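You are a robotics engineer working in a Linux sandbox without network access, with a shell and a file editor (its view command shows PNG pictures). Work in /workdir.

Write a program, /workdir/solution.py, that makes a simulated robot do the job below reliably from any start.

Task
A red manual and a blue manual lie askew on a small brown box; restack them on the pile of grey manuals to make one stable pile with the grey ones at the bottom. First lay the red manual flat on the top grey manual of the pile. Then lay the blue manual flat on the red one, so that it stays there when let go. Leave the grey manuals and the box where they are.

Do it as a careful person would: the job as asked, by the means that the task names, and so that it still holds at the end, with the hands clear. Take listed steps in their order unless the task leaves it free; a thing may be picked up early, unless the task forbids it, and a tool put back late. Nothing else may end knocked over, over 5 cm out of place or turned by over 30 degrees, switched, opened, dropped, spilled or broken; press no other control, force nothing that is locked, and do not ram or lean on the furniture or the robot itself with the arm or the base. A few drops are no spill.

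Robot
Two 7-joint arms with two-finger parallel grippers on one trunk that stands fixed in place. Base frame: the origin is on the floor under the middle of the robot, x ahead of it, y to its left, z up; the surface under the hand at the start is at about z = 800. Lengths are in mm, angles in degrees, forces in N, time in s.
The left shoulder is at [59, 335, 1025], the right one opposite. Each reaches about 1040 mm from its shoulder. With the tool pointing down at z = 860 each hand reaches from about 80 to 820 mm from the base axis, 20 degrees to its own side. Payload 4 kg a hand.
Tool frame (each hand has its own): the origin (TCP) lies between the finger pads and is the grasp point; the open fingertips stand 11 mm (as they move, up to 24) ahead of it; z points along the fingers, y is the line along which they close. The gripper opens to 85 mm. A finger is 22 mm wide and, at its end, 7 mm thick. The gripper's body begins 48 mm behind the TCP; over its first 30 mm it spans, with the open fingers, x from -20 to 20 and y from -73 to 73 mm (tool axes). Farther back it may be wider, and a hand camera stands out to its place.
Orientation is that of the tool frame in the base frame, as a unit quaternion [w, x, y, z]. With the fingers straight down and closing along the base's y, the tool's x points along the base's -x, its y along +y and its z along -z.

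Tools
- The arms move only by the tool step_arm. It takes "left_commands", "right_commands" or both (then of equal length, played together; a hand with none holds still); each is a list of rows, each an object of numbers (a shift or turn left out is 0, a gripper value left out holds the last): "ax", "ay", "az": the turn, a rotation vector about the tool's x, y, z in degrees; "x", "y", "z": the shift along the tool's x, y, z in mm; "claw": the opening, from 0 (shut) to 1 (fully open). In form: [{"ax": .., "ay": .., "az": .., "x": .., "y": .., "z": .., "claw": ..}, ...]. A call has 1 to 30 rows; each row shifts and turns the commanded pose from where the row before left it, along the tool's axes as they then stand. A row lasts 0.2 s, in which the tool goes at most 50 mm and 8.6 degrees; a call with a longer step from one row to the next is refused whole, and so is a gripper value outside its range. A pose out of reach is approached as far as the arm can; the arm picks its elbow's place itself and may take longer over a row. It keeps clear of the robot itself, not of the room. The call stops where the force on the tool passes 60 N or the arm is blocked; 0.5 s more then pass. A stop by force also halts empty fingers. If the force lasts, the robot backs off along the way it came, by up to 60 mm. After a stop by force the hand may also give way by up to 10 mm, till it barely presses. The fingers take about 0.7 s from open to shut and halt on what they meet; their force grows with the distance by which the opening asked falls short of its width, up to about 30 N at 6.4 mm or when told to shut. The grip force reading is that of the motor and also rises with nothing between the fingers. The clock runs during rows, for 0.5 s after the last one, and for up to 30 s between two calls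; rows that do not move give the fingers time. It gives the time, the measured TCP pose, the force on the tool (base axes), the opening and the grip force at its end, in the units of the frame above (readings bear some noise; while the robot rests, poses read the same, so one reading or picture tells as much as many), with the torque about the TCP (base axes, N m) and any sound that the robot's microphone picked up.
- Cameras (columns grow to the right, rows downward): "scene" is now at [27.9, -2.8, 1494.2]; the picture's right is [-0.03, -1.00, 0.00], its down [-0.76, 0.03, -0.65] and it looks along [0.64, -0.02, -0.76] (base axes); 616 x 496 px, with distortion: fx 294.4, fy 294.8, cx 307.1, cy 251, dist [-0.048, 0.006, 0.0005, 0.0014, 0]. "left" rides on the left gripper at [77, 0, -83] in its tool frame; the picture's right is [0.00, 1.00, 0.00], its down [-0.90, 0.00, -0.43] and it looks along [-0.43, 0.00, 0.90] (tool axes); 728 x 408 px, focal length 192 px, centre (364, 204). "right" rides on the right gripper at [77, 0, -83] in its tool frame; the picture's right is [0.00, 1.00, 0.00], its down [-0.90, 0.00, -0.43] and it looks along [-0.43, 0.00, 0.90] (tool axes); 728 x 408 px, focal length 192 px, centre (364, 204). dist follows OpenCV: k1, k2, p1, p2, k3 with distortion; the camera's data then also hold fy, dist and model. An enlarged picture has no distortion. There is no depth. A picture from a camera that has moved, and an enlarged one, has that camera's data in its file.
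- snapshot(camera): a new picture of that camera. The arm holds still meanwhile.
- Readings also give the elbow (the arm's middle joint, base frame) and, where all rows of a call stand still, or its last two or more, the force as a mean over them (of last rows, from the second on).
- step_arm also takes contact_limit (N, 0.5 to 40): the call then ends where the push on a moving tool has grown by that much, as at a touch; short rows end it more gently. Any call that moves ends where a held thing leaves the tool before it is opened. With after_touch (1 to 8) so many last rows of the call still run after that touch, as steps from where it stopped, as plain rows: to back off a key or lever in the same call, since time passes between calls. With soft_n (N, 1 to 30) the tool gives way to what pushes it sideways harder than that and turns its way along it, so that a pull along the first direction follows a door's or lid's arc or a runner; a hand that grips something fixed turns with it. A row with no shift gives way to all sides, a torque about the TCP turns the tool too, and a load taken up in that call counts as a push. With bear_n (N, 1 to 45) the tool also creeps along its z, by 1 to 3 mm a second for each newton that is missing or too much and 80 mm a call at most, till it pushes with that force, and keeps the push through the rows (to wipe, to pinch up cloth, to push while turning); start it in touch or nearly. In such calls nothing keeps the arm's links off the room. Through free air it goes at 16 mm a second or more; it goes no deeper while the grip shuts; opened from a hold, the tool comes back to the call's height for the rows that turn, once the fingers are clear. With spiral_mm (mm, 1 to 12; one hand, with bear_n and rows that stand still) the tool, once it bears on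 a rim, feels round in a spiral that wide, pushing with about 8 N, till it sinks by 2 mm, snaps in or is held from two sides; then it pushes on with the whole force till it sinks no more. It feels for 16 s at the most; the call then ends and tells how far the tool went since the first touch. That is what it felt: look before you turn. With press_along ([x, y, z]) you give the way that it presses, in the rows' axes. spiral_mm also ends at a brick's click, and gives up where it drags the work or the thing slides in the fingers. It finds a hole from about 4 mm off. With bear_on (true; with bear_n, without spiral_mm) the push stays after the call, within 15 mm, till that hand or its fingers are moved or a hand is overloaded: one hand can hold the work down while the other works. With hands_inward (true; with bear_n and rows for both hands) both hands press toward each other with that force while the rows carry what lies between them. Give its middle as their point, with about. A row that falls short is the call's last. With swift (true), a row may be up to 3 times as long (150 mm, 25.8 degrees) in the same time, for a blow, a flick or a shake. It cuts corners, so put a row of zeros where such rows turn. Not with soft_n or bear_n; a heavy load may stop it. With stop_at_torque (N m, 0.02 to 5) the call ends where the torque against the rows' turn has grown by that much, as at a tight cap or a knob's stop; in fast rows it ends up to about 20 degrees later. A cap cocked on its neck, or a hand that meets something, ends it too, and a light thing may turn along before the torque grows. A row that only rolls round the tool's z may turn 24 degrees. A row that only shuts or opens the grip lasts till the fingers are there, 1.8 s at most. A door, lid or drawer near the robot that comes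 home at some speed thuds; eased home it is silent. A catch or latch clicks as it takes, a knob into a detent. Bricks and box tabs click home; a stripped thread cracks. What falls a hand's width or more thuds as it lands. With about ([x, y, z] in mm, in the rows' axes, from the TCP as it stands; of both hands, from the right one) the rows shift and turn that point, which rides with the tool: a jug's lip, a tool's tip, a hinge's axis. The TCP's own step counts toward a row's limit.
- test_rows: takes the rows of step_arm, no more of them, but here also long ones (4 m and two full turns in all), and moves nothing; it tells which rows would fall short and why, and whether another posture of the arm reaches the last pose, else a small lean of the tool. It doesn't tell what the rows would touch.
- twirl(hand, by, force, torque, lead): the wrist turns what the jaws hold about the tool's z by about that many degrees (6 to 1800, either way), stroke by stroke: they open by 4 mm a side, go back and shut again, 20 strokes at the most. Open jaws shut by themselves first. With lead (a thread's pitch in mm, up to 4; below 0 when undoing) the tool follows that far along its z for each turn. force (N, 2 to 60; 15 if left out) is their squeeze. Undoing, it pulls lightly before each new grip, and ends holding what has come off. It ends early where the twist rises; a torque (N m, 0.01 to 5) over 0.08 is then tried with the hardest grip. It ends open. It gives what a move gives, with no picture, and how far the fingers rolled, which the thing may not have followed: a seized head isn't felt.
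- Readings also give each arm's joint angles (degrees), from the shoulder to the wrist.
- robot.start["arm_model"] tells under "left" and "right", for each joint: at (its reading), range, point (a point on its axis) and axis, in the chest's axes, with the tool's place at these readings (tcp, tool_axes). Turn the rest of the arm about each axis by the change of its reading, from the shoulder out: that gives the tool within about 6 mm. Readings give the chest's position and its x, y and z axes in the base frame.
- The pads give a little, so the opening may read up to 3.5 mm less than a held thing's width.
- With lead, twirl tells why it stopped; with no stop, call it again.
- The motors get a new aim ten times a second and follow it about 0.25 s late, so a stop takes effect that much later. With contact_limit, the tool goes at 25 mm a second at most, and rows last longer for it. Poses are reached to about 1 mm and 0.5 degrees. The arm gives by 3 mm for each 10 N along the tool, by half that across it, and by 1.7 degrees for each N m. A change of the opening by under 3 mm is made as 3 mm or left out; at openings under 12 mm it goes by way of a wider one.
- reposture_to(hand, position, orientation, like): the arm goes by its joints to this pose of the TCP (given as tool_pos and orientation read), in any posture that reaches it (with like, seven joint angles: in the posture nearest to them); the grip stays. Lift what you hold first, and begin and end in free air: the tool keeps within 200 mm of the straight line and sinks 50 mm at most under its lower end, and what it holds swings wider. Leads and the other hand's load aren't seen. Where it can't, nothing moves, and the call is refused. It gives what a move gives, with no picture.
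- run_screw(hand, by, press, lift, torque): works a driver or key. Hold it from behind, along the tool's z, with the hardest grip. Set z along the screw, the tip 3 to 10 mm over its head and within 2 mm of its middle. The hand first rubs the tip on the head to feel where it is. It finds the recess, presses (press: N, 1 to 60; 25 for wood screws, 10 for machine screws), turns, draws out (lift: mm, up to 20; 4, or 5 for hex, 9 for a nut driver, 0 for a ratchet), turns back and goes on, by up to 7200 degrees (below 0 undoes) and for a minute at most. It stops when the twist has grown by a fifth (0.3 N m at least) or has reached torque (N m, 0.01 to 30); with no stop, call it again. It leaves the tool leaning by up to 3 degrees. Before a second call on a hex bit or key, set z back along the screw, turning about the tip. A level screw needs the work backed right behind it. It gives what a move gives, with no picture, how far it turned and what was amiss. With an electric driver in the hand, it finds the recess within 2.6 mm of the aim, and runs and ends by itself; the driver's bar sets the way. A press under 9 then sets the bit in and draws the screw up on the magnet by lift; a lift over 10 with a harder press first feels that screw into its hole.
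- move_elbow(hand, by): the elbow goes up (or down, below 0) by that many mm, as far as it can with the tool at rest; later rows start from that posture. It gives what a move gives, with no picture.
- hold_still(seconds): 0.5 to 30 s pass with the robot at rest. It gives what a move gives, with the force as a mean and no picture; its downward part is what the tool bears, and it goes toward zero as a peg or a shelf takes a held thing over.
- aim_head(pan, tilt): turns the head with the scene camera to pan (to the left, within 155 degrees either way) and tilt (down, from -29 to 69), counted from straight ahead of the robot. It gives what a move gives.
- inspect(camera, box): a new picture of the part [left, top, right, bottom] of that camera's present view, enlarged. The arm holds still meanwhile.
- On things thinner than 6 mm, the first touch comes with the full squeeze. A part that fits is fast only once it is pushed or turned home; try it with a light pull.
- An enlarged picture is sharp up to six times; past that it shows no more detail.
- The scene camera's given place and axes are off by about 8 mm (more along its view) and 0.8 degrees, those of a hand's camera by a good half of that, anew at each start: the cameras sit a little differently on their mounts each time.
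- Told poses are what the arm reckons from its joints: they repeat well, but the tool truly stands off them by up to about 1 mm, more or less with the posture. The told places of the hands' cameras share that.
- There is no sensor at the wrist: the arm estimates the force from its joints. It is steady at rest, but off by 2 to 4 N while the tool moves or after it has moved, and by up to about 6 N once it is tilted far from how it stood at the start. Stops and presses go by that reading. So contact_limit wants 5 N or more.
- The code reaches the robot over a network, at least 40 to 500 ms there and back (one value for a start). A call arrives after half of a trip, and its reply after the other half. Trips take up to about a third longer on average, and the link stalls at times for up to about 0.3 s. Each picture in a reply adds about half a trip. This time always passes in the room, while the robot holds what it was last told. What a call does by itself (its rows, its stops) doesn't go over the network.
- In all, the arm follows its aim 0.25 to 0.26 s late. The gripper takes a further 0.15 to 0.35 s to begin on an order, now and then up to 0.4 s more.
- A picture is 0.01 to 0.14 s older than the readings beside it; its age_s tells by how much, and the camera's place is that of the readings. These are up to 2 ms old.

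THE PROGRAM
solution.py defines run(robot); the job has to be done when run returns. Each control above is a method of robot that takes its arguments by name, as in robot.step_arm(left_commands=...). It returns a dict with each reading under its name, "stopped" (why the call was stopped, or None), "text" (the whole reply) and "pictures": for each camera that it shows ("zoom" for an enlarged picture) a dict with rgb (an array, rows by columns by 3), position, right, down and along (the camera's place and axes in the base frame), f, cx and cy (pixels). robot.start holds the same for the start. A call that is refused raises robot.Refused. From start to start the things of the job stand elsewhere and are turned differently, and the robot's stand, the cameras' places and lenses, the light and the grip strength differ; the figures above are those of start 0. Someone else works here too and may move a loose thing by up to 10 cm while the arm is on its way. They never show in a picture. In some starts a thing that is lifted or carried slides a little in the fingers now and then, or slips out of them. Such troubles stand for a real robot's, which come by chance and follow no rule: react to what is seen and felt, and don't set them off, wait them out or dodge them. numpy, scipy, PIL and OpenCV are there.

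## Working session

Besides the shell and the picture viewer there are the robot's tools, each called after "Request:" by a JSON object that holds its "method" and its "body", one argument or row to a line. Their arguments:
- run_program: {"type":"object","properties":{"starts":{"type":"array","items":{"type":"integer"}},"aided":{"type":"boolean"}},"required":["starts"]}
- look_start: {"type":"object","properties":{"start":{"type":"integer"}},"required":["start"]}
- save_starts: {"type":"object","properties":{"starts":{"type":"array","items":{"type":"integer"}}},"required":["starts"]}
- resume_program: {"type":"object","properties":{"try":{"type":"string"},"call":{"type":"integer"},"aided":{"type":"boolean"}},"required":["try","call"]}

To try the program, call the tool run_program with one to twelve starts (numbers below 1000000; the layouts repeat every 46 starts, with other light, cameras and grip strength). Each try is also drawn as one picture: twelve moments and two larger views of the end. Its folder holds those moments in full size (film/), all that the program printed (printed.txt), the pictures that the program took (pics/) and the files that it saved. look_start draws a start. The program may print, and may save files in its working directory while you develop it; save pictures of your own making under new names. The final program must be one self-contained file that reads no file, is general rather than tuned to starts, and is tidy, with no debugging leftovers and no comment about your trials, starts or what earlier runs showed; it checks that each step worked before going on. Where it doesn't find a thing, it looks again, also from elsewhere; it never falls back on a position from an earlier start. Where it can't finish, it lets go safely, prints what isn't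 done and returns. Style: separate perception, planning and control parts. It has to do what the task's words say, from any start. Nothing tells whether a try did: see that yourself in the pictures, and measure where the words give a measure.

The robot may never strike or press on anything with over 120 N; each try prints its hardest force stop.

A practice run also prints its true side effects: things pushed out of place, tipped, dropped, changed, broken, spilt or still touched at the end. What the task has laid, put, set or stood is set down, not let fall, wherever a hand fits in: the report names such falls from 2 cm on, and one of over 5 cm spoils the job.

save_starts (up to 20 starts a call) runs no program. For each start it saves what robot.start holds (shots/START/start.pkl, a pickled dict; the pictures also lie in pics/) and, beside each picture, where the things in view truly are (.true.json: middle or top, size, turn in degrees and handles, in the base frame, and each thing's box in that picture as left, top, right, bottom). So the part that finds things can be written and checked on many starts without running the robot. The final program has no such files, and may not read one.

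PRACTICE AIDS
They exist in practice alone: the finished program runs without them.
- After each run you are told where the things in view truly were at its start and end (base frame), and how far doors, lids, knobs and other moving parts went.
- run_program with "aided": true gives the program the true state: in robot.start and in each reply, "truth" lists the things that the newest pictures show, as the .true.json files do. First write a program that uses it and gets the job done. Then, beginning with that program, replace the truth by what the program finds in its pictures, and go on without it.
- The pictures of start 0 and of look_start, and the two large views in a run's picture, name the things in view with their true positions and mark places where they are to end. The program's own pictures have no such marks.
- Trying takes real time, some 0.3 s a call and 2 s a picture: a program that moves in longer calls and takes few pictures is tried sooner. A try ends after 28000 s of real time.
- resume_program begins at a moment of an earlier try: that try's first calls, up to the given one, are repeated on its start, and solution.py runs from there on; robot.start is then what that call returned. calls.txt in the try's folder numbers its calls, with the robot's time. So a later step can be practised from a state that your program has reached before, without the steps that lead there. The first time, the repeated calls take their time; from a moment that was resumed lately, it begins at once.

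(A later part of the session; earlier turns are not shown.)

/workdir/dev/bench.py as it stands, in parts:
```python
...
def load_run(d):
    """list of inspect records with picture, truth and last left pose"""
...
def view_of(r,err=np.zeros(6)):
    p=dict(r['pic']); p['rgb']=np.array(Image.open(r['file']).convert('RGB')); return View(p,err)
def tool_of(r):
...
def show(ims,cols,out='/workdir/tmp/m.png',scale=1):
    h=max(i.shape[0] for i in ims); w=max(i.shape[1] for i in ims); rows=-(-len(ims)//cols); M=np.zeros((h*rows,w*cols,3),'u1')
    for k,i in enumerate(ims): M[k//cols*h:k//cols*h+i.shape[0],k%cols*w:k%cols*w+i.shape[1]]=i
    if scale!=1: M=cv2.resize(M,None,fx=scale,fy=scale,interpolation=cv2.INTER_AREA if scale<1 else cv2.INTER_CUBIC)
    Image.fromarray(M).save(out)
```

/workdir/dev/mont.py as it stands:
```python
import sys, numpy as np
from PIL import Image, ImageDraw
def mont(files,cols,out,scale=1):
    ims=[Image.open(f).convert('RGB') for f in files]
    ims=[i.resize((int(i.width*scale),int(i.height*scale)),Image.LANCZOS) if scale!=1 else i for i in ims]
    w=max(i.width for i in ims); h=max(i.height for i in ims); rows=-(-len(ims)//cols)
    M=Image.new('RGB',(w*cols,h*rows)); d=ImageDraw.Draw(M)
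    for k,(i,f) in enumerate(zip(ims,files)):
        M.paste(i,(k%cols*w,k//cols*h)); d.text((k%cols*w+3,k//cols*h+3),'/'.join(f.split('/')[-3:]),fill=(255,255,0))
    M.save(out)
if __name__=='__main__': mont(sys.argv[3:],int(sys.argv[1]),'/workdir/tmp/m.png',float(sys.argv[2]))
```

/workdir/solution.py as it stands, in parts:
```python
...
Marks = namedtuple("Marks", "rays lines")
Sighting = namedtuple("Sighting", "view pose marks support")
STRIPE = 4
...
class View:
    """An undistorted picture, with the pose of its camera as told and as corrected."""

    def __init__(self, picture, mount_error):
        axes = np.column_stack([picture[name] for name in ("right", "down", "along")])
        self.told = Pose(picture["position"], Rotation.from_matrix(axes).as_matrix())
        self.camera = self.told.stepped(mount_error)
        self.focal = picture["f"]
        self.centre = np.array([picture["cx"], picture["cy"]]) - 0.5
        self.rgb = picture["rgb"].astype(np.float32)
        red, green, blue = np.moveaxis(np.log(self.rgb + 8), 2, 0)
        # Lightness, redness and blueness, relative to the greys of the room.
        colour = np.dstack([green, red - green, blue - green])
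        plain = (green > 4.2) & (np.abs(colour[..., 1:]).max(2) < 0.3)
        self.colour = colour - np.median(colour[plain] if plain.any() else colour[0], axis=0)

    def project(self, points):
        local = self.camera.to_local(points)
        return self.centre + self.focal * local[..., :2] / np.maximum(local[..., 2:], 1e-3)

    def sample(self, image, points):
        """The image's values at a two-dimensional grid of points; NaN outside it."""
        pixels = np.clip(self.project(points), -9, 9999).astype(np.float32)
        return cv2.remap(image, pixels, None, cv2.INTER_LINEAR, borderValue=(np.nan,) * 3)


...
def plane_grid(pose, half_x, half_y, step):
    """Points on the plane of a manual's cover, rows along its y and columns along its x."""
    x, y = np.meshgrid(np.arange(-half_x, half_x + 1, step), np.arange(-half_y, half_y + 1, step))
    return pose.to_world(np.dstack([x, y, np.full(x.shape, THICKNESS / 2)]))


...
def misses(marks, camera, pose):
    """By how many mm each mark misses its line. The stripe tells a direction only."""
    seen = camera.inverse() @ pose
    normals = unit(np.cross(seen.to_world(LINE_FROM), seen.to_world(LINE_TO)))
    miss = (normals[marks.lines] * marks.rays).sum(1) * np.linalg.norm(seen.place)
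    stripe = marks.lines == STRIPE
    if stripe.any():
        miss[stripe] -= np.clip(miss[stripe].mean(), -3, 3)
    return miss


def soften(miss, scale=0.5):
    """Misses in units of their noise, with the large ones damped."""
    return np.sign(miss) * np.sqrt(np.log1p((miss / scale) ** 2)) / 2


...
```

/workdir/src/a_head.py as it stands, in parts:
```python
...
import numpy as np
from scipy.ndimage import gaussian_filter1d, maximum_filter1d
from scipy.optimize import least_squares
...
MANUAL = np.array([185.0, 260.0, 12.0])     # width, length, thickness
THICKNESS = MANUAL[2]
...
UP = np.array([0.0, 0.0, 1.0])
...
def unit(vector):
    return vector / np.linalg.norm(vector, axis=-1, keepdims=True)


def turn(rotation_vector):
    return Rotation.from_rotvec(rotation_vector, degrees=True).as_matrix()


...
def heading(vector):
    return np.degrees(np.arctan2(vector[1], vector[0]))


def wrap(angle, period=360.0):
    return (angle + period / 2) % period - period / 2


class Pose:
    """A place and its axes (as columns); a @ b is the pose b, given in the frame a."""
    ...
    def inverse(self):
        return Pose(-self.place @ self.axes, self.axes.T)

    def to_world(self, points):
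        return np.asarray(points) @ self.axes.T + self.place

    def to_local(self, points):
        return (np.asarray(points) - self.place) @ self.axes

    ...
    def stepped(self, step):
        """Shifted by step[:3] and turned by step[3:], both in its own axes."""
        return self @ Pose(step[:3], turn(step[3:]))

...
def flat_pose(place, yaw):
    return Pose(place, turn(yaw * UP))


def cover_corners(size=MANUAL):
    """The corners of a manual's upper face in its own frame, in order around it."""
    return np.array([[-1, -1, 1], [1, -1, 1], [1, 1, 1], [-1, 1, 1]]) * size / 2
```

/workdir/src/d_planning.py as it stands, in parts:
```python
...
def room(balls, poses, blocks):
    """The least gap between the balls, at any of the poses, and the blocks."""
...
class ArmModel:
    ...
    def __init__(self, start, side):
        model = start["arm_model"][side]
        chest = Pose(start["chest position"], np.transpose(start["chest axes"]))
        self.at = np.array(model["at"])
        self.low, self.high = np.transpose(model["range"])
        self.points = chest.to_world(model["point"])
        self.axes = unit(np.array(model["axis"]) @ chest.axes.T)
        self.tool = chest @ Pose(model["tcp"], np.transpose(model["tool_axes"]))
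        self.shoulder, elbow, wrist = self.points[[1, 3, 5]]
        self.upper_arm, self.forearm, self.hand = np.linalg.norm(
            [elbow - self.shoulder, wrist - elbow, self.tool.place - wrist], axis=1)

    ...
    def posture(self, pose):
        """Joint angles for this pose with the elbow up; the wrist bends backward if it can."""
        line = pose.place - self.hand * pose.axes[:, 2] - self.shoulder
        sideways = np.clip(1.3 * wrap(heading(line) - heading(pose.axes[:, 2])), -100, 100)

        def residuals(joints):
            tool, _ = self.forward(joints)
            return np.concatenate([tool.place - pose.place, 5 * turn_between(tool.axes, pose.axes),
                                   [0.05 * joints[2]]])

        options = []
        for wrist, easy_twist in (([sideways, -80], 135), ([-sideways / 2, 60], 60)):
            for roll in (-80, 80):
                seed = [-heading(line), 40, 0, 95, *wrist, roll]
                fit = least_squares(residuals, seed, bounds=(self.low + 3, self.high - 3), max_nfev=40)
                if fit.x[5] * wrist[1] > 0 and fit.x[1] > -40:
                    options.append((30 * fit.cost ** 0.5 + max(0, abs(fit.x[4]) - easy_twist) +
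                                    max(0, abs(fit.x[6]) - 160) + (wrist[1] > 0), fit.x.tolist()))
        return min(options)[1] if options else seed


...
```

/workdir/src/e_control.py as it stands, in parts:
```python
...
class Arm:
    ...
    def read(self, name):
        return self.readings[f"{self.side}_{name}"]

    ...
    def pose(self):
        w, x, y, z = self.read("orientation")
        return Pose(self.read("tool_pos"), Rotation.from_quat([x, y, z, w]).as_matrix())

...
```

```bash
cd /workdir; python3 - <<'EOF'
p='src/d_planning.py'; s=open(p).read()
s=s.replace('''        sideways = np.clip(1.3 * wrap(heading(line) - heading(pose.axes[:, 2])), -100, 100)
''','''        sense = np.sign(self.axes[0, 2])        # the two arms mirror each other
        sideways = sense * np.clip(1.3 * wrap(heading(pose.axes[:, 2]) - heading(line)), -100, 100)
''')
s=s.replace("seed = [-heading(line), 40, 0, 95, *wrist, roll]","seed = [np.clip(sense * heading(line), -170, 170), 40, 0, 95, *wrist, roll]")
s=s.replace("return min(options)[1] if options else seed","return min(options)[1] if options else list(map(float, seed))")
open(p,'w').write(s)
EOF
cd dev; python3 tp2.py 5 9 | grep look; cd ..; cat src/a_head.py src/b_perception.py src/d_planning.py src/e_control.py dev/aided_job.py dev/logwrap.py > solution.py
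```

```text
  lookout [ 379. -465. 1207.] 33 0.0 [-60.  -4.   0.  95. -42.  91.  93.] [0. 0.] [  41. -309. 1445.]
  lookout [ 635. -135. 1207.] 64 0.1 [  1.  24.  -0.  61. -38.  77.  66.] [0. 0.] [ 232. -333. 1409.]
```

Request:
{"method": "run_program", "body": {
  "starts": [16,5,8,10,11,12],
  "aided": true
}}

```text
start 16: the program ran to its end; ended at 198 s after 110 calls; force stops 0; side effects: none; picture: runs/007_start16/film.png
truly, at the start (base frame, mm): lab manual middle [629.0, 49.0, 903.0], turned -30.0 degrees; lab manual middle [774.0, 222.0, 830.0], turned 49.0 degrees; lab manual middle [636.0, 42.0, 891.0], turned -45.0 degrees; burn paper box middle [636.0, 42.0, 842.0], turned -45.0 degrees
truly, at the end (base frame, mm): lab manual middle [777.0, 227.0, 842.0], turned 49.0 degrees; lab manual middle [774.0, 221.0, 830.0], turned 49.0 degrees; lab manual middle [775.0, 227.0, 854.0], turned -131.0 degrees; lab manual middle [774.0, 222.0, 818.0], turned 42.0 degrees; lab manual middle [774.0, 222.0, 806.0], turned 35.0 degrees; burn paper box middle [636.0, 42.0, 842.0], turned -45.0 degrees; tied lead coil middle [802.0, -231.0, 828.0], turned -8.0 degrees; tied lead coil middle [809.0, -40.0, 828.0], turned 66.0 degrees; tied lead coil middle [802.0, -231.0, 809.0], turned -45.0 degrees; tied lead coil middle [809.0, -40.0, 809.0], turned 29.0 degrees
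IN HAND [ 4.6 -3.7 -2.2] 0 1 12.0
MOVED [736.3 254.8 842. ] [744. 257. 842.] 50
RESTING [ 6.7 -4.4  0. ] 1
PUSHED [5.2 3.2 0. ] 0
PUSHED [5.1 1.8 0. ] 0
IN HAND [0.  0.6 0. ] 0 1 12.0
RESTING [0.3 3.9 0. ] 0
PUSHED [ 0.7 -0.8  0. ] 0

start 5: the program ran to its end; ended at 195 s after 108 calls; force stops 0; side effects: none; picture: runs/007_start5/film.png
truly, at the start (base frame, mm): lab manual middle [480.0, -310.0, 903.0], turned -75.0 degrees; lab manual middle [900.0, -219.0, 830.0], turned 4.0 degrees; lab manual middle [480.0, -320.0, 891.0], turned -90.0 degrees; burn paper box middle [480.0, -320.0, 842.0], turned -90.0 degrees; tied lead coil middle [600.0, -559.0, 828.0], turned -53.0 degrees; tied lead coil middle [600.0, -559.0, 809.0], turned -90.0 degrees
truly, at the end (base frame, mm): lab manual middle [902.0, -218.0, 842.0], turned 4.0 degrees; lab manual middle [900.0, -220.0, 830.0], turned 4.0 degrees; lab manual middle [899.0, -219.0, 854.0], turned 4.0 degrees; tied lead coil middle [740.0, -429.0, 828.0], turned 21.0 degrees; lab manual middle [900.0, -219.0, 818.0], turned -3.0 degrees; burn paper box middle [480.0, -320.0, 842.0], turned -90.0 degrees; tied lead coil middle [740.0, -429.0, 809.0], turned -16.0 degrees; lab manual middle [900.0, -219.0, 806.0], turned -10.0 degrees; tied lead coil middle [600.0, -559.0, 828.0], turned -53.0 degrees; tied lead coil middle [600.0, -559.0, 809.0], turned -90.0 degrees; tied lead coil middle [800.0, -589.0, 847.0], turned 132.0 degrees; tied lead coil middle [800.0, -589.0, 828.0], turned 95.0 degrees; tied lead coil middle [800.0, -589.0, 809.0], turned 58.0 degrees
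IN HAND [-0.1 -3.2 -3.2] 0 1 12.0
RESTING [ 4.3 -2.2  0. ] 0
PUSHED [1.1 0.9 0. ] 0
IN HAND [ 0.3 -0.9 -1.5] 0 0 12.0
RESTING [ 2.9 -0.8  0. ] 0
PUSHED [-2.1 -0.9  0. ] 0

start 8: the program ran to its end; ended at 202 s after 122 calls; force stops 0; side effects: none; picture: runs/007_start8/film.png
truly, at the start (base frame, mm): lab manual middle [665.0, 85.0, 903.0], turned -30.0 degrees; lab manual middle [866.0, 315.0, 830.0], turned 49.0 degrees; lab manual middle [672.0, 78.0, 891.0], turned -45.0 degrees; burn paper box middle [672.0, 78.0, 842.0], turned -45.0 degrees
truly, at the end (base frame, mm): lab manual middle [864.0, 316.0, 842.0], turned 51.0 degrees; lab manual middle [867.0, 314.0, 830.0], turned 49.0 degrees; lab manual middle [862.0, 312.0, 854.0], turned 51.0 degrees; burn paper box middle [672.0, 78.0, 842.0], turned -45.0 degrees; tied lead coil middle [902.0, 53.0, 828.0], turned 66.0 degrees; tied lead coil middle [902.0, 53.0, 809.0], turned 29.0 degrees; lab manual middle [866.0, 315.0, 818.0], turned 42.0 degrees; lab manual middle [866.0, 315.0, 806.0], turned 35.0 degrees; tied lead coil middle [894.0, -138.0, 828.0], turned -8.0 degrees; tied lead coil middle [1057.0, -18.0, 847.0], turned 177.0 degrees; tied lead coil middle [894.0, -138.0, 809.0], turned -45.0 degrees; tied lead coil middle [1057.0, -18.0, 828.0], turned 140.0 degrees; tied lead coil middle [1057.0, -18.0, 809.0], turned 103.0 degrees
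IN HAND [-1.6 -0.1 -1.4] 0 1 11.9
MOVED [828.3 347.8 842. ] [815. 347. 842.] 51
RESTING [-9.3  9.5  0. ] 2
PUSHED [-2.   2.3  0. ] 2
IN HAND [-0.8 -0.5 -0.7] 0 1 11.9
RESTING [ 2.2 -1.4  0. ] 0
PUSHED [-5.1 -1.6  0. ] -1
PUSHED [-3.  -1.1  0. ] 0

start 10: the program ran to its end; ended at 145 s after 95 calls; force stops 0; side effects: lab manual is still touched; lab manual doesn't lie flat; picture: runs/007_start10/film.png
truly, at the start (base frame, mm): lab manual middle [629.0, 120.0, 903.0], turned -30.0 degrees; lab manual middle [836.0, 355.0, 830.0], turned 49.0 degrees; lab manual middle [636.0, 113.0, 891.0], turned -45.0 degrees; burn paper box middle [636.0, 113.0, 842.0], turned -45.0 degrees
truly, at the end (base frame, mm): lab manual middle [836.0, 359.0, 842.0], turned 50.0 degrees; lab manual middle [836.0, 355.0, 830.0], turned 49.0 degrees; lab manual middle [719.0, 279.0, 943.0], turned 60.0 degrees; burn paper box middle [636.0, 113.0, 842.0], turned -45.0 degrees; lab manual middle [836.0, 355.0, 818.0], turned 42.0 degrees; lab manual middle [836.0, 355.0, 806.0], turned 35.0 degrees; tied lead coil middle [871.0, 93.0, 828.0], turned 66.0 degrees; tied lead coil middle [871.0, 93.0, 809.0], turned 29.0 degrees; tied lead coil middle [864.0, -98.0, 828.0], turned -8.0 degrees
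IN HAND [ 0.5  0.1 -1.2] 0 1 11.8
RESTING [4.3 1.4 0. ] 1
PUSHED [3.  2.6 0. ] 1
IN HAND [ 1.5  0.8 -1.2] 0 0 11.8
MOVED [807.1 324.5 854. ] [836. 359. 842.] 50
RESTING [ 45.  -0. -12.] 0

start 11: the program ran to its end; ended at 153 s after 95 calls; force stops 0; side effects: lab manual is still touched; lab manual doesn't lie flat; picture: runs/007_start11/film.png
truly, at the start (base frame, mm): lab manual middle [594.0, 85.0, 903.0], turned -30.0 degrees; lab manual middle [774.0, 293.0, 830.0], turned 49.0 degrees; lab manual middle [601.0, 78.0, 891.0], turned -45.0 degrees; burn paper box middle [601.0, 78.0, 842.0], turned -45.0 degrees
truly, at the end (base frame, mm): lab manual middle [772.0, 293.0, 842.0], turned 48.0 degrees; lab manual middle [774.0, 292.0, 830.0], turned 49.0 degrees; lab manual middle [653.0, 223.0, 1013.0], turned 54.0 degrees; burn paper box middle [601.0, 78.0, 842.0], turned -45.0 degrees; lab manual middle [774.0, 293.0, 818.0], turned 42.0 degrees; lab manual middle [774.0, 293.0, 806.0], turned 35.0 degrees; tied lead coil middle [809.0, 31.0, 828.0], turned 66.0 degrees; tied lead coil middle [809.0, 31.0, 809.0], turned 29.0 degrees; tied lead coil middle [802.0, -160.0, 828.0], turned -8.0 degrees; tied lead coil middle [802.0, -160.0, 809.0], turned -45.0 degrees
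IN HAND [-2.2 -6.6 -0.1] -2 1 11.8
MOVED [736.3 325.8 842. ] [743. 320. 842.] 48
RESTING [ 0.  -8.9  0. ] -1
PUSHED [-1.3  1.5  0. ] -1
IN HAND [6.7 2.4 1.2] 2 0 11.8
MOVED [741.9 259.6 854. ] [772. 293. 842.] 48
RESTING [ 45.   0. -12.] 0

start 12: the program ran to its end; ended at 205 s after 107 calls; force stops 0; side effects: none; picture: runs/007_start12/film.png
truly, at the start (base frame, mm): lab manual middle [665.0, 85.0, 903.0], turned -30.0 degrees; lab manual middle [911.0, 360.0, 830.0], turned 49.0 degrees; lab manual middle [672.0, 78.0, 891.0], turned -45.0 degrees; burn paper box middle [672.0, 78.0, 842.0], turned -45.0 degrees
truly, at the end (base frame, mm): lab manual middle [912.0, 364.0, 842.0], turned 50.0 degrees; lab manual middle [911.0, 359.0, 830.0], turned 49.0 degrees; lab manual middle [909.0, 361.0, 854.0], turned 50.0 degrees; burn paper box middle [672.0, 78.0, 842.0], turned -45.0 degrees; tied lead coil middle [946.0, 98.0, 828.0], turned 66.0 degrees; lab manual middle [911.0, 360.0, 818.0], turned 42.0 degrees; tied lead coil middle [946.0, 98.0, 809.0], turned 29.0 degrees; lab manual middle [911.0, 360.0, 806.0], turned 35.0 degrees; tied lead coil middle [939.0, -93.0, 828.0], turned -8.0 degrees; tied lead coil middle [939.0, -93.0, 809.0], turned -45.0 degrees; tied lead coil middle [1102.0, 27.0, 847.0], turned 177.0 degrees; tied lead coil middle [1102.0, 27.0, 828.0], turned 140.0 degrees; tied lead coil middle [1102.0, 27.0, 809.0], turned 103.0 degrees
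IN HAND [ 0.1 -0.2 -1.5] 0 1 11.9
RESTING [2.2 2.3 0. ] 1
PUSHED [2.3 2.  0. ] 1
IN HAND [ 0.3 -0.2 -0.4] 0 1 11.9
RESTING [0.3 0.4 0. ] 1
PUSHED [-2.8  0.2  0. ] 0
```

```bash
cd /workdir/runs; tail -n 19 007_start10/brief.txt | grep -v "inspec right"; echo; tail -n 19 007_start11/brief.txt | grep -v "inspec right"; echo; sed -n '40,58p' 007_start8/brief.txt | grep -v "inspec right"; cd ../dev;  F=($(ls ../runs/007_start10/pics/*zoom.png | tail -n 6)); G=($(ls ../runs/007_start11/pics/*zoom.png | tail -n 6)); python3 mont.py 3 0.8 ${F[0]} ${F[2]} ${F[4]} ${G[0]} ${G[2]} ${G[4]}
```

```text
#78 inspec scene [836,359,842]50/0 [836,355,830]49/0 [637,113,913]-45/1
#79 step_a l t125.6 p[756,298,913] F[-1,3,-5] w11.8/27.2 q[-19,63,-16,112,27,-78,-80] e1216  
#80 step_a l t129.3 p[687,320,913] F[1,0,-4] w11.8/26.6 q[5,67,-29,111,-45,-107,-69] e1190  
#81 move_e l t130.9 p[687,319,913] F[2,1,-3] w11.8/26.6 q[11,65,-20,112,-49,-102,-74] e1206  
#83 inspec scene [836,359,842]50/0 [836,355,830]49/0 [808,326,913]50/0
#84 step_a l t132.8 p[690,323,880] F[2,1,-4] w11.8/26.7 q[9,66,-22,111,-49,-97,-75] e1200  
#86 inspec scene [836,359,842]50/0 [836,355,830]49/0 [811,329,872]50/6
#87 step_a l t134.6 p[691,322,873] F[1,1,-2] w11.8/26.9 q[9,67,-22,110,-49,-97,-76] e1194  
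#88 step_a l t136.5 p[691,322,873] F[0,1,-2] w52.9/0.5 q[9,66,-22,111,-49,-97,-75] e1196  
#89 step_a l t138.7 p[648,296,873] F[0,2,-1] w52.5/0.1 q[16,66,-21,115,-56,-100,-81] e1198  
#90 step_a l t140.0 p[648,295,922] F[1,2,-1] w52.9/1.2 q[15,58,-23,118,-58,-98,-77] e1247  
#91 move_e l t141.3 p[648,294,923] F[2,1,-2] w52.9/0.9 q[24,56,-10,118,-62,-89,-82] e1261  
#92 step_a l t142.9 p[648,295,922] F[1,2,1] w14.1/26.7 q[24,56,-10,118,-62,-88,-82] e1262  
#94 inspec scene [836,359,842]50/0 [836,355,830]49/0 [788,320,888]54/19
#95 step_a l t145.3 p[597,262,1022] F[2,0,-5] w15.9/26.9 q[29,40,-15,123,-72,-88,-72] e1347  

#78 inspec scene [772,293,842]48/0 [774,292,830]49/0 [601,77,913]-45/0
#79 step_a l t130.9 p[736,236,932] F[4,5,-5] w11.8/31.8 q[-12,60,-18,118,18,-82,-77] e1235  
#80 step_a l t134.8 p[621,259,934] F[8,5,-4] w11.8/32.0 q[19,63,-26,119,-59,-110,-78] e1220  
#81 move_e l t136.9 p[621,258,933] F[8,5,-4] w11.8/32.1 q[24,61,-19,119,-62,-104,-82] e1233  
#83 inspec scene [772,293,842]48/0 [774,292,830]49/0 [745,265,935]50/0
#84 step_a l t139.4 p[624,263,881] F[8,4,-4] w11.8/32.0 q[25,64,-16,118,-62,-98,-86] e1212  
#86 inspec scene [772,293,842]48/0 [774,292,830]49/0 [748,269,873]50/6
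#87 step_a l t141.2 p[625,262,872] F[7,5,-4] w11.8/32.2 q[25,65,-16,117,-62,-98,-86] e1203  
#88 step_a l t143.2 p[626,262,872] F[6,4,-2] w52.5/0.4 q[25,65,-15,117,-62,-98,-86] e1203  
#89 step_a l t145.3 p[582,236,873] F[9,6,-1] w52.5/0.9 q[32,65,-16,120,-70,-99,-91] e1203  
#90 step_a l t146.7 p[582,236,922] F[7,6,-3] w52.5/1.4 q[32,57,-16,122,-71,-97,-86] e1254  
#91 step_a l t148.8 p[581,237,923] F[8,4,1] w11.8/32.2 q[32,56,-17,123,-71,-96,-85] e1260  
#93 inspec scene [772,293,842]48/0 [774,292,830]49/0 [706,253,912]54/7
#94 step_a l t151.2 p[528,206,1022] F[8,5,-4] w11.8/31.7 q[37,41,-23,126,-83,-98,-75] e1342  
#95 move_e l t152.5 p[528,206,1023] F[8,7,-4] w11.8/31.5 q[38,41,-22,126,-83,-97,-75] e1345  

#40 step_a l t71.8 p[684,356,925] F[-4,1,-5] w11.9/29.2 q[-5,66,-30,120,-31,-106,-69] e1202  
#41 move_e l t74.0 p[685,356,924] F[-2,1,-6] w11.9/29.1 q[-5,66,-30,120,-31,-106,-69] e1202  
#43 inspec scene [827,347,923]49/1 [866,315,830]49/0 [672,78,891]-45/0
#44 step_a l t76.4 p[696,359,880] F[-3,0,-4] w11.9/29.1 q[-4,69,-26,117,-30,-103,-65] e1178  
#45 move_e l t78.3 p[696,359,880] F[-2,0,-6] w11.9/29.0 q[-3,69,-26,117,-31,-103,-65] e1179  
#47 inspec scene [838,349,865]49/7 [866,315,830]49/0 [672,78,891]-45/0
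#48 step_a l t80.2 p[695,359,872] F[-3,0,-5] w11.9/28.7 q[-3,70,-25,116,-30,-104,-66] e1168  
#49 move_e l t82.2 p[695,358,872] F[-2,0,-4] w11.9/28.7 q[-2,70,-24,116,-31,-103,-67] e1171  
#50 step_a l t84.8 p[695,358,872] F[-1,-1,-1] w76.3/0.7 q[-2,70,-24,116,-31,-103,-67] e1173  
#51 step_a l t87.0 p[650,337,872] F[0,3,-2] w76.3/0.0 q[6,69,-20,123,-39,-107,-76] e1177  
#52 step_a l t88.4 p[650,337,922] F[-3,1,-1] w76.3/0.0 q[8,60,-18,126,-42,-102,-75] e1236  
#53 step_a l t90.2 p[650,337,923] F[-1,0,-2] w0.0/23.1 q[8,60,-18,126,-42,-102,-75] e1236  
#55 inspec scene [815,347,842]51/0 [866,315,830]49/0 [672,78,891]-45/0
#56 step_a l t92.8 p[650,337,1051] F[-2,0,-4] w0.0/23.2 q[5,38,-22,128,-47,-86,-63] e1356  
#57 move_e l t93.9 p[650,337,1050] F[-1,-1,-1] w0.0/24.0 q[10,37,-16,128,-48,-84,-65] e1360  
#58 repost l t102.5 p[675,446,1010] F[-2,1,1] w0.0/23.1 q[-34,37,2,92,105,-61,-149] e1362  
```

View /workdir/tmp/m.png

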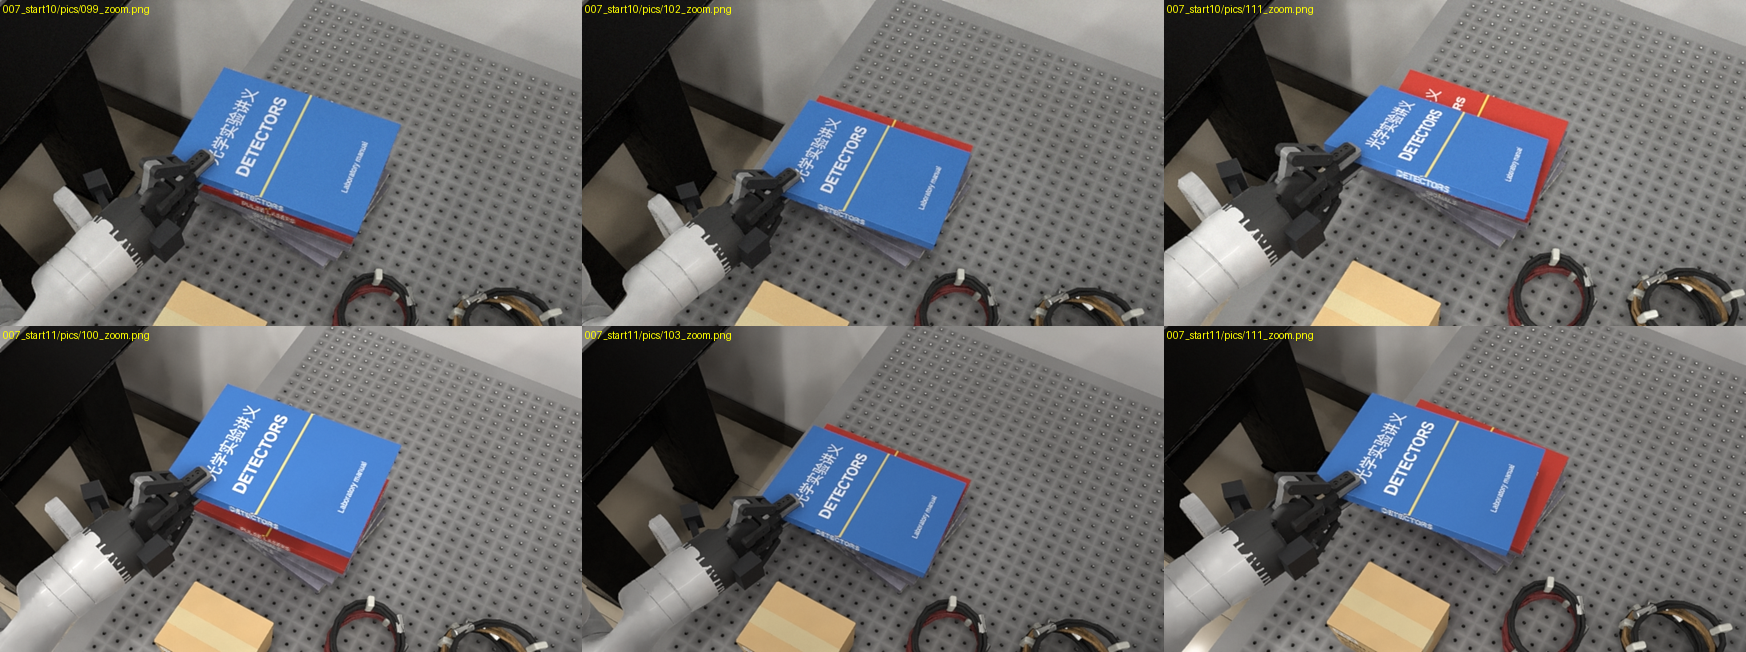

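```bash
cd /workdir; cat > src/b_perception.py <<'EOF'
# ================================================================ perception

# Points seen on the straight lines of a cover in one view: their rays in the camera's frame,
# and for each the index of its line. Lines 0 to 3 are the edges; 4 is the yellow stripe.
Marks = namedtuple("Marks", "view rays lines")
Sighting = namedtuple("Sighting", "pose marks")
STRIPE = 4
STRIPE_PLAY = 3.0       # the stripe runs across the cover, within this of its middle
LINE_FROM = np.vstack([cover_corners(), [-MANUAL[0] / 2, 0, THICKNESS / 2]])
LINE_TO = np.vstack([np.roll(cover_corners(), -1, 0), [MANUAL[0] / 2, 0, THICKNESS / 2]])
SAMPLES = 48            # places looked at along each line
STEP = 0.5              # spacing of the points looked at across a line

# How far a fit may stray from its guess: mm along, then degrees about the manual's axes.
LYING = np.array([200, 200, 0.01, 0.01, 0.01, 60])
LEVEL = np.array([200, 200, 60, 0.01, 0.01, 60])
HELD = np.array([200, 200, 3.0, 1.5, 1.5, 60])
FREE = np.array([200, 200, 60, 20, 20, 60])


def camera_pose(picture):
    axes = np.column_stack([picture[name] for name in ("right", "down", "along")])
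    return Pose(picture["position"], Rotation.from_matrix(axes).as_matrix())


class View:
    """An undistorted picture, with the pose of its camera as told and as corrected."""

    def __init__(self, name, picture, mount_error):
        self.name = name
        self.told = camera_pose(picture)
        self.camera = self.told.stepped(mount_error)
        self.focal = picture["f"]
        self.centre = np.array([picture["cx"], picture["cy"]]) - 0.5
        self.rgb = cv2.GaussianBlur(picture["rgb"].astype(np.float32), (0, 0), 0.7)
        red, green, blue = np.moveaxis(np.log(self.rgb + 8), 2, 0)
        # Lightness, redness and blueness, relative to the greys of the room.
        colour = np.dstack([green, red - green, blue - green])
        plain = (green > 4.2) & (np.abs(colour[..., 1:]).max(2) < 0.3)
        self.colour = colour - np.median(colour[plain] if plain.any() else colour[0], axis=0)

    def project(self, points):
        local = self.camera.to_local(points)
        return self.centre + self.focal * local[..., :2] / np.maximum(local[..., 2:], 1e-3)

    def sample(self, image, points):
        """The image's values at a two-dimensional grid of points; NaN outside it."""
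        pixels = np.clip(self.project(points), -9, 9999).astype(np.float32)
        return cv2.remap(image, pixels, None, cv2.INTER_LINEAR, borderValue=(np.nan,) * 3)


def has_colour(colours, name):
    light, red, blue = np.moveaxis(colours, -1, 0)
    if name == "red":
        return (red > 0.55) & (blue > -0.3) & (light > -1.8)
    if name == "blue":
        return (red < -0.3) & (blue > 0.2) & (light > -1.3)
    return (blue > 0.04) & (blue < 0.2) & (np.abs(red) < 0.08) & (light > -0.6)


def plane_grid(pose, half_x, half_y, step):
    """Points on the plane of a manual's cover, rows along its y and columns along its x."""
    x, y = np.meshgrid(np.arange(-half_x, half_x + 1, step), np.arange(-half_y, half_y + 1, step))
    return pose.to_world(np.dstack([x, y, np.full(x.shape, THICKNESS / 2)]))


def search_plane(views, name, around, radius, count=3):
    """Rough poses of a manual of this colour in the plane of the pose around, best first."""
    step = 6.0 if radius < 250 else 10.0
    points = plane_grid(around, radius + 160, radius + 160, step)
    votes = []
    for view in views:
        colours = view.sample(cv2.GaussianBlur(view.colour, (0, 0), 1.0), points)
        hiding = has_colour(colours, "red") | has_colour(colours, "blue") | (colours[..., 0] < -0.7)
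        votes.append(np.select([np.isnan(colours[..., 0]), has_colour(colours, name), hiding],
                               [-2.0, 1.0, 0.05], -0.6))
    vote = np.max(votes, 0).astype(np.float32)
    vote[vote < -1] = 0
    matching = (vote == 1).astype(np.float32)
    cells = np.arange(-190, 191, step)
    grid = np.dstack(np.meshgrid(cells - cells.mean(), cells - cells.mean()))
    yaws = np.arange(-90, 90, 3.0)
    scores = []
    for yaw in yaws:
        outside = (np.abs(grid @ turn(yaw * UP)[:2, :2]) - MANUAL[:2] / 2).max(2)
        cover = np.clip(0.5 - outside / step, 0, 1).astype(np.float32)
        rim = ((outside > 6) & (outside < 36)).astype(np.float32)
        scores.append((cv2.filter2D(vote, -1, cover) - cv2.filter2D(matching, -1, rim)) / cover.sum())
    best, best_yaw = np.max(scores, 0), yaws[np.argmax(scores, 0)]
    local = around.to_local(points)[..., :2]
    best[np.linalg.norm(local, axis=2) > radius] = -1
    poses = []
    while len(poses) < count and best.max() > 0.06:
        cell = np.unravel_index(best.argmax(), best.shape)
        poses.append(around.stepped([*local[cell], 0, 0, 0, best_yaw[cell]]))
        best[np.linalg.norm(local - local[cell], axis=2) < 100] = -1
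    return poses


def cover_colour(view, name, pose):
    """The colour of the lit part of a cover, or None where too little of it shows."""
    colours = view.sample(view.colour, plane_grid(pose, *(MANUAL[:2] / 2 - 3), 3.0))
    found = colours[has_colour(colours, name)]
    if len(found) < 40:
        return None
    return np.median(found[found[:, 0] >= np.percentile(found[:, 0], 30)], axis=0)


def line_evidence(view, pose, line, cover, reach):
    """Look across one line of a cover, within reach of where pose puts it. For each place along
    it and each offset outward: the point, how much it looks like that line, and its sharpness."""
    start, end = pose.to_world([LINE_FROM[line], LINE_TO[line]])
    outward = np.cross(unit(end - start), pose.axes[:, 2])
    first, last, beside = view.project(np.array([start, end, (start + end) / 2 + outward]))
    along = unit(last - first + 1e-9)
    pixel = 1 / np.clip(abs((beside - first) @ [along[1], -along[0]]), 0.1, 3)     # in mm
    near, width = int(np.ceil(2 * pixel / STEP)), int(5 / STEP)
    margin = near + width + 2
    offsets = np.arange(-int(reach / STEP) - margin, int(reach / STEP) + margin + 1) * STEP
    shares = np.linspace(0.02, 0.98, SAMPLES * 4)[:, None, None]
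    points = start + shares * (end - start) + offsets[:, None] * outward
    blur = max(0.6 * pixel / STEP, 0.8)

    def pooled(values):
        return values.reshape(SAMPLES, 4, *values.shape[1:]).mean(1)

    if line == STRIPE:
        yellow = gaussian_filter1d(pooled(view.sample(view.rgb, points)) @ [0, 1, -1], 2.0, axis=1)
        sharpness = yellow - np.maximum(np.roll(yellow, near + 5, 1), np.roll(yellow, -near - 5, 1))
        score = np.clip(sharpness / 25 - 0.3, 0, 1)
    else:
        colours = view.sample(view.colour, points)
        tolerance = np.array([0.075, 0.05 + 0.08 * abs(cover[1]), 0.032 + 0.08 * abs(cover[1:]).max()])
        inside = np.roll(uniform_filter(colours, (3, 5, 1)), near + 2, 1)
        fitting = np.exp(-0.5 * (((inside - cover) / tolerance / [3, 2, 1.6]) ** 2).sum(2))
        # Beyond a true edge the colour stays different; beyond print or the stripe it returns.
        beyond = np.mean([np.clip(np.linalg.norm((np.roll(colours, -gap, 1) - inside) / tolerance, axis=2)
                                  - 0.7, 0, 1) for gap in range(near, near + width + 1, 2)], axis=0)
        score = pooled(fitting) * np.clip((pooled(beyond) - 0.5) / 0.3, 0, 1)
        slope = gaussian_filter1d(pooled(view.sample(view.rgb, points)), blur, axis=1, order=1)
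        sharpness = np.linalg.norm(slope, axis=2) + 2 * np.abs(slope[..., 2] - slope[..., 1])
    sharpness, score = np.nan_to_num(sharpness), np.nan_to_num(score)
    score *= (sharpness >= maximum_filter1d(sharpness, 2 * near + 1, axis=1)) & (pixel < 3.2)
    return pooled(points)[:, margin:-margin], score[:, margin:-margin], sharpness[:, margin:-margin]


def align_outline(covers, pose, reach=22.0, swivel=7.0):
    """Shift and turn pose in its plane to where all its lines together fit the views best."""
    yaws = np.arange(-swivel, swivel + 0.1, 0.5)
    sums = []
    for line in range(5):
        score = sum(line_evidence(view, pose, line, cover, reach)[1] for view, cover in covers)
        score = gaussian_filter1d(maximum_filter1d(score, 5, axis=1), 2.5, axis=1)
        length = np.linalg.norm(LINE_TO[line] - LINE_FROM[line])
        lean = np.outer(np.tan(np.radians(yaws)), np.linspace(0.48, -0.48, SAMPLES) * length) / STEP
        pad = int(np.abs(lean).max()) + 1
        columns = lean.round().astype(int)[..., None] + np.arange(score.shape[1]) + pad
        sums.append(np.pad(score, ((0, 0), (pad, pad)))[np.arange(SAMPLES)[:, None], columns].sum(1))
    stripe = maximum_filter1d(sums[STRIPE], int(2 * STRIPE_PLAY / STEP) + 1, axis=1)
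    by_x = sums[1] + sums[3][:, ::-1]
    by_y = sums[2] + (sums[0] + 2 * stripe)[:, ::-1]
    best = np.argmax(by_x.max(1) + by_y.max(1))
    x, y = (np.argmax(total[best]) * STEP - reach for total in (by_x, by_y))
    return pose.stepped([x, y, 0, 0, 0, yaws[best]])


def trace_marks(view, pose, cover, reach):
    """The marks that a view shows within reach of the lines of a cover."""
    found, lines = [np.zeros((0, 3))], []
    for line in range(5):
        points, score, sharpness = line_evidence(view, pose, line, cover,
                                                 reach + STRIPE_PLAY * (line == STRIPE))
        columns = score[:, 1:-1].argmax(1) + 1
        rows = np.flatnonzero(score[np.arange(SAMPLES), columns] > 0.3)
        if len(rows) >= 3:
            columns = columns[rows]
            before, peak, after = (sharpness[rows, columns + shift] for shift in (-1, 0, 1))
            fine = 0.5 * (after - before) / np.maximum(2 * peak - before - after, 1e-9)
            found.append(points[rows, columns] + fine[:, None] * (points[0, 1] - points[0, 0]))
            lines += [line] * len(rows)
    return Marks(view, unit(view.camera.to_local(np.vstack(found))), np.array(lines, int))


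def misses(marks, camera, pose):
    """By how many mm each mark misses its line."""
    seen = camera.inverse() @ pose
    starts, ends = LINE_FROM.copy(), LINE_TO.copy()
    stripe = marks.rays[marks.lines == STRIPE] @ seen.axes
    if len(stripe):
        eye = seen.inverse().place
        level = np.median(eye[1] + stripe[:, 1] * (THICKNESS / 2 - eye[2]) / stripe[:, 2])
        starts[STRIPE, 1] = ends[STRIPE, 1] = np.clip(level, -STRIPE_PLAY, STRIPE_PLAY)
    normals = unit(np.cross(seen.to_world(starts), seen.to_world(ends)))
    return (normals[marks.lines] * marks.rays).sum(1) * np.linalg.norm(seen.place)


def soften(miss, scale=0.6):
    """Misses in units of their noise, with the large ones damped."""
    return np.sign(miss) * np.sqrt(np.log1p((miss / scale) ** 2)) / 2


def edge_support(marks):
    """The shares of the five lines that were seen, in the best view of each."""
    return np.max([np.bincount(each.lines, minlength=5) for each in marks], axis=0) / SAMPLES


def fit_manual(views, name, guess, freedom):
    """Fit a manual's edges and stripe to the views. Returns a Sighting or None."""
    covers = [(view, cover_colour(view, name, guess)) for view in views]
    covers = [(view, cover) for view, cover in covers if cover is not None]
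    if not covers:
        return None
    pose = guess = align_outline(covers, guess)
    step = np.zeros(6)
    for reach, scale in ((7.0, 2.0), (4.0, 1.0), (3.0, 0.6)):
        marks = [trace_marks(view, pose, cover, reach) for view, cover in covers]

        def residuals(scaled):
            trial = guess.stepped(scaled * freedom)
            return np.concatenate([soften(misses(each, each.view.camera, trial), scale)
                                   for each in marks] + [scaled])

        step = least_squares(residuals, step / freedom, method="lm", max_nfev=150).x * freedom
        pose = guess.stepped(step)
    close = [np.abs(misses(each, each.view.camera, pose)) < 1.2 for each in marks]
    return Sighting(pose, [Marks(each.view, each.rays[good], each.lines[good])
                           for each, good in zip(marks, close)])


def calibrate(sightings):
    """Solve for the cameras' mounting errors and the poses of manuals that lay still.

    sightings holds (name, Sighting) pairs, all from one view each. Returns the errors by camera,
    the poses by name, and the least share of a view's marks that agrees with them.
    """
    cameras = sorted({marks.view.name for _, seen in sightings for marks in seen.marks})
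    first = {}
    for name, seen in sightings:
        first.setdefault(name, seen.pose)
    moving = list(dict.fromkeys(seen.marks[0].view for _, seen in sightings
                                if seen.marks[0].view.name == "left"))
    spread = np.array([[8, 8, 12, .8, .8, .8] if name == "scene" else [5, 5, 7, .5, .5, .5]
                       for name in cameras] + [[100, 100, 0.7, 0.05, 0.05, 30]] * len(first) +
                      [[0.6, 0.6, 0.6, 0.08, 0.08, 0.08]] * len(moving))

    def unpack(scaled):
        steps = iter(scaled.reshape(-1, 6) * spread)
        errors = {name: next(steps) for name in cameras}
        poses = {name: pose.stepped(next(steps)) for name, pose in first.items()}
        return errors, poses, {view: next(steps) for view in moving}

    def all_misses(scaled):
        errors, poses, wobbles = unpack(scaled)
        found = []
        for name, (_, (marks,)) in sightings:
            camera = marks.view.told.stepped(errors[marks.view.name] + wobbles.get(marks.view, 0))
            found.append(misses(marks, camera, poses[name]))
        return found

    scaled = np.zeros(spread.size)
    for scale in (8.0, 0.6):
        scaled = least_squares(lambda x: np.append(soften(np.concatenate(all_misses(x)), scale), x),
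                               scaled, method="lm", max_nfev=25 * spread.size).x
    errors, poses, _ = unpack(scaled)
    return errors, poses, min(np.mean(np.abs(miss) < 1.5) for miss in all_misses(scaled))
EOF
sed -i 's/from scipy.ndimage import gaussian_filter1d, maximum_filter1d/from scipy.ndimage import gaussian_filter1d, maximum_filter1d, uniform_filter/' src/a_head.py
cd dev; sed -i "s/return View(p,err)/return View(r['cam'],p,err)/" bench.py; cat >> bench.py <<'EOF'
def true_poses(recs):
    T={}
    for t in recs[0]['truth']:
        if t['name']=='lab manual': T[t['centre'][2]]=flat_pose(t['centre'],t['yaw'])
    return dict(red=T[903],blue=T[891],grey=T[830])
def draw(im,marks,pose,col=(0,255,0)):
    v=marks.view
    for p in v.project(pose.to_world(cover_corners())): cv2.drawMarker(im,tuple(int(a) for a in p.round()),(255,255,255),cv2.MARKER_CROSS,7)
    for p in v.centre+v.focal*marks.rays[:,:2]/marks.rays[:,2:]: cv2.circle(im,tuple(int(a) for a in p.round()),1,col,-1)
COL={'red':(0,255,0),'blue':(255,255,0),'grey':(255,0,255)}
def err(p,t): return np.r_[p.place-t.place,wrap(p.yaw-t.yaw,180)]
EOF
cat > t1.py <<'EOF'
from bench import *
d=sys.argv[1]; recs=load_run(d); T=true_poses(recs); ims=[]
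for r in recs[1:9]:
    v=view_of(r); im=v.rgb.astype('u1')
    for name in ('red','grey','blue'):
        t=time.time(); g=search_plane([v],name,T[name].stepped([15,-10,0,0,0,20]),70)
        s=g and fit_manual([v],name,g[0],LEVEL)
        if s:
            print(r['cam'],name,err(g[0],T[name]),err(s.pose,T[name]),(edge_support(s.marks)*100).astype(int),'%.2f'%misses(s.marks[0],v.camera,s.pose).std(),'%.1fs'%(time.time()-t)); draw(im,s.marks[0],s.pose,COL[name])
    ims.append(im)
show(ims,3,scale=.85)
EOF
python3 t1.py ../runs/007_start16
```

```text
right red [ 2.9  1.   0.  -1. ] [ 1.6  1.1 -0.1  0.1] [ 97  95  97  97 100] 0.27 0.2s
right grey [-0.4  3.   0.  -1. ] [ 1.3  2.  -0.4  0.3] [100  97  87   0  75] 0.21 0.2s
scene red [-15.9  -1.8   0.   -1. ] [  3.4  -0.2 -17.    0.3] [ 97  97  97  62 100] 0.33 0.2s
scene grey [-21.5  -1.7   0.   -1. ] [  0.8   1.5 -16.4   0.1] [54 85  0 20 70] 0.13 0.2s
right red [ 3.9  6.9  0.  -1. ] [ 2.5 -9.3 12.5  0.1] [  0   0  97  85 100] 0.15 0.2s
right grey [ 1.7  8.6  0.  -1. ] [ 1.1  1.9 -0.4  0.2] [97 97 87  6 75] 0.18 0.2s
scene red [-15.9  -1.8   0.   -1. ] [-13.9  -7.2   1.5   0.2] [ 0  0 95 75 97] 0.19 0.2s
scene grey [-21.5  -1.7   0.   -1. ] [  8.3   2.9 -21.8   0.3] [ 56  97 100  18  70] 0.26 0.2s
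left red [3.9 6.9 0.  2. ] [ 2.   1.1 -1.5  0. ] [  0  93  97  41 100] 0.17 0.2s
left grey [-0.4  3.   0.  -1. ] [ 1.5 -0.1 -2.   0. ] [ 93  97  95  45 100] 0.19 0.2s
left red [-2.   7.9  0.  -1. ] [ 1.6  1.1 -2.6  0.1] [  0  89 100  77 100] 0.15 0.2s
left grey [-11.6   7.3   0.   -4. ] [-1.2  3.  -1.1  0.2] [10  0  0 58 20] 0.12 0.2s
left red [ 2.9  1.   0.  -1. ] [ 1.1 -0.8 -1.5 -0. ] [100  85 100  70 100] 0.18 0.2s
left grey [-0.4  3.   0.   2. ] [ 0.9 -0.9 -2.1 -0. ] [56 58  0 10 75] 0.30 0.2s
left red [ 3.9  6.9  0.  -1. ] [ 2.   0.4 -1.7  0. ] [ 95  95  93  72 100] 0.17 0.2s
left grey [-0.4  3.   0.  -1. ] [ 1.2  0.2 -1.8  0. ] [79 91  0  8 89] 0.08 0.2s
```

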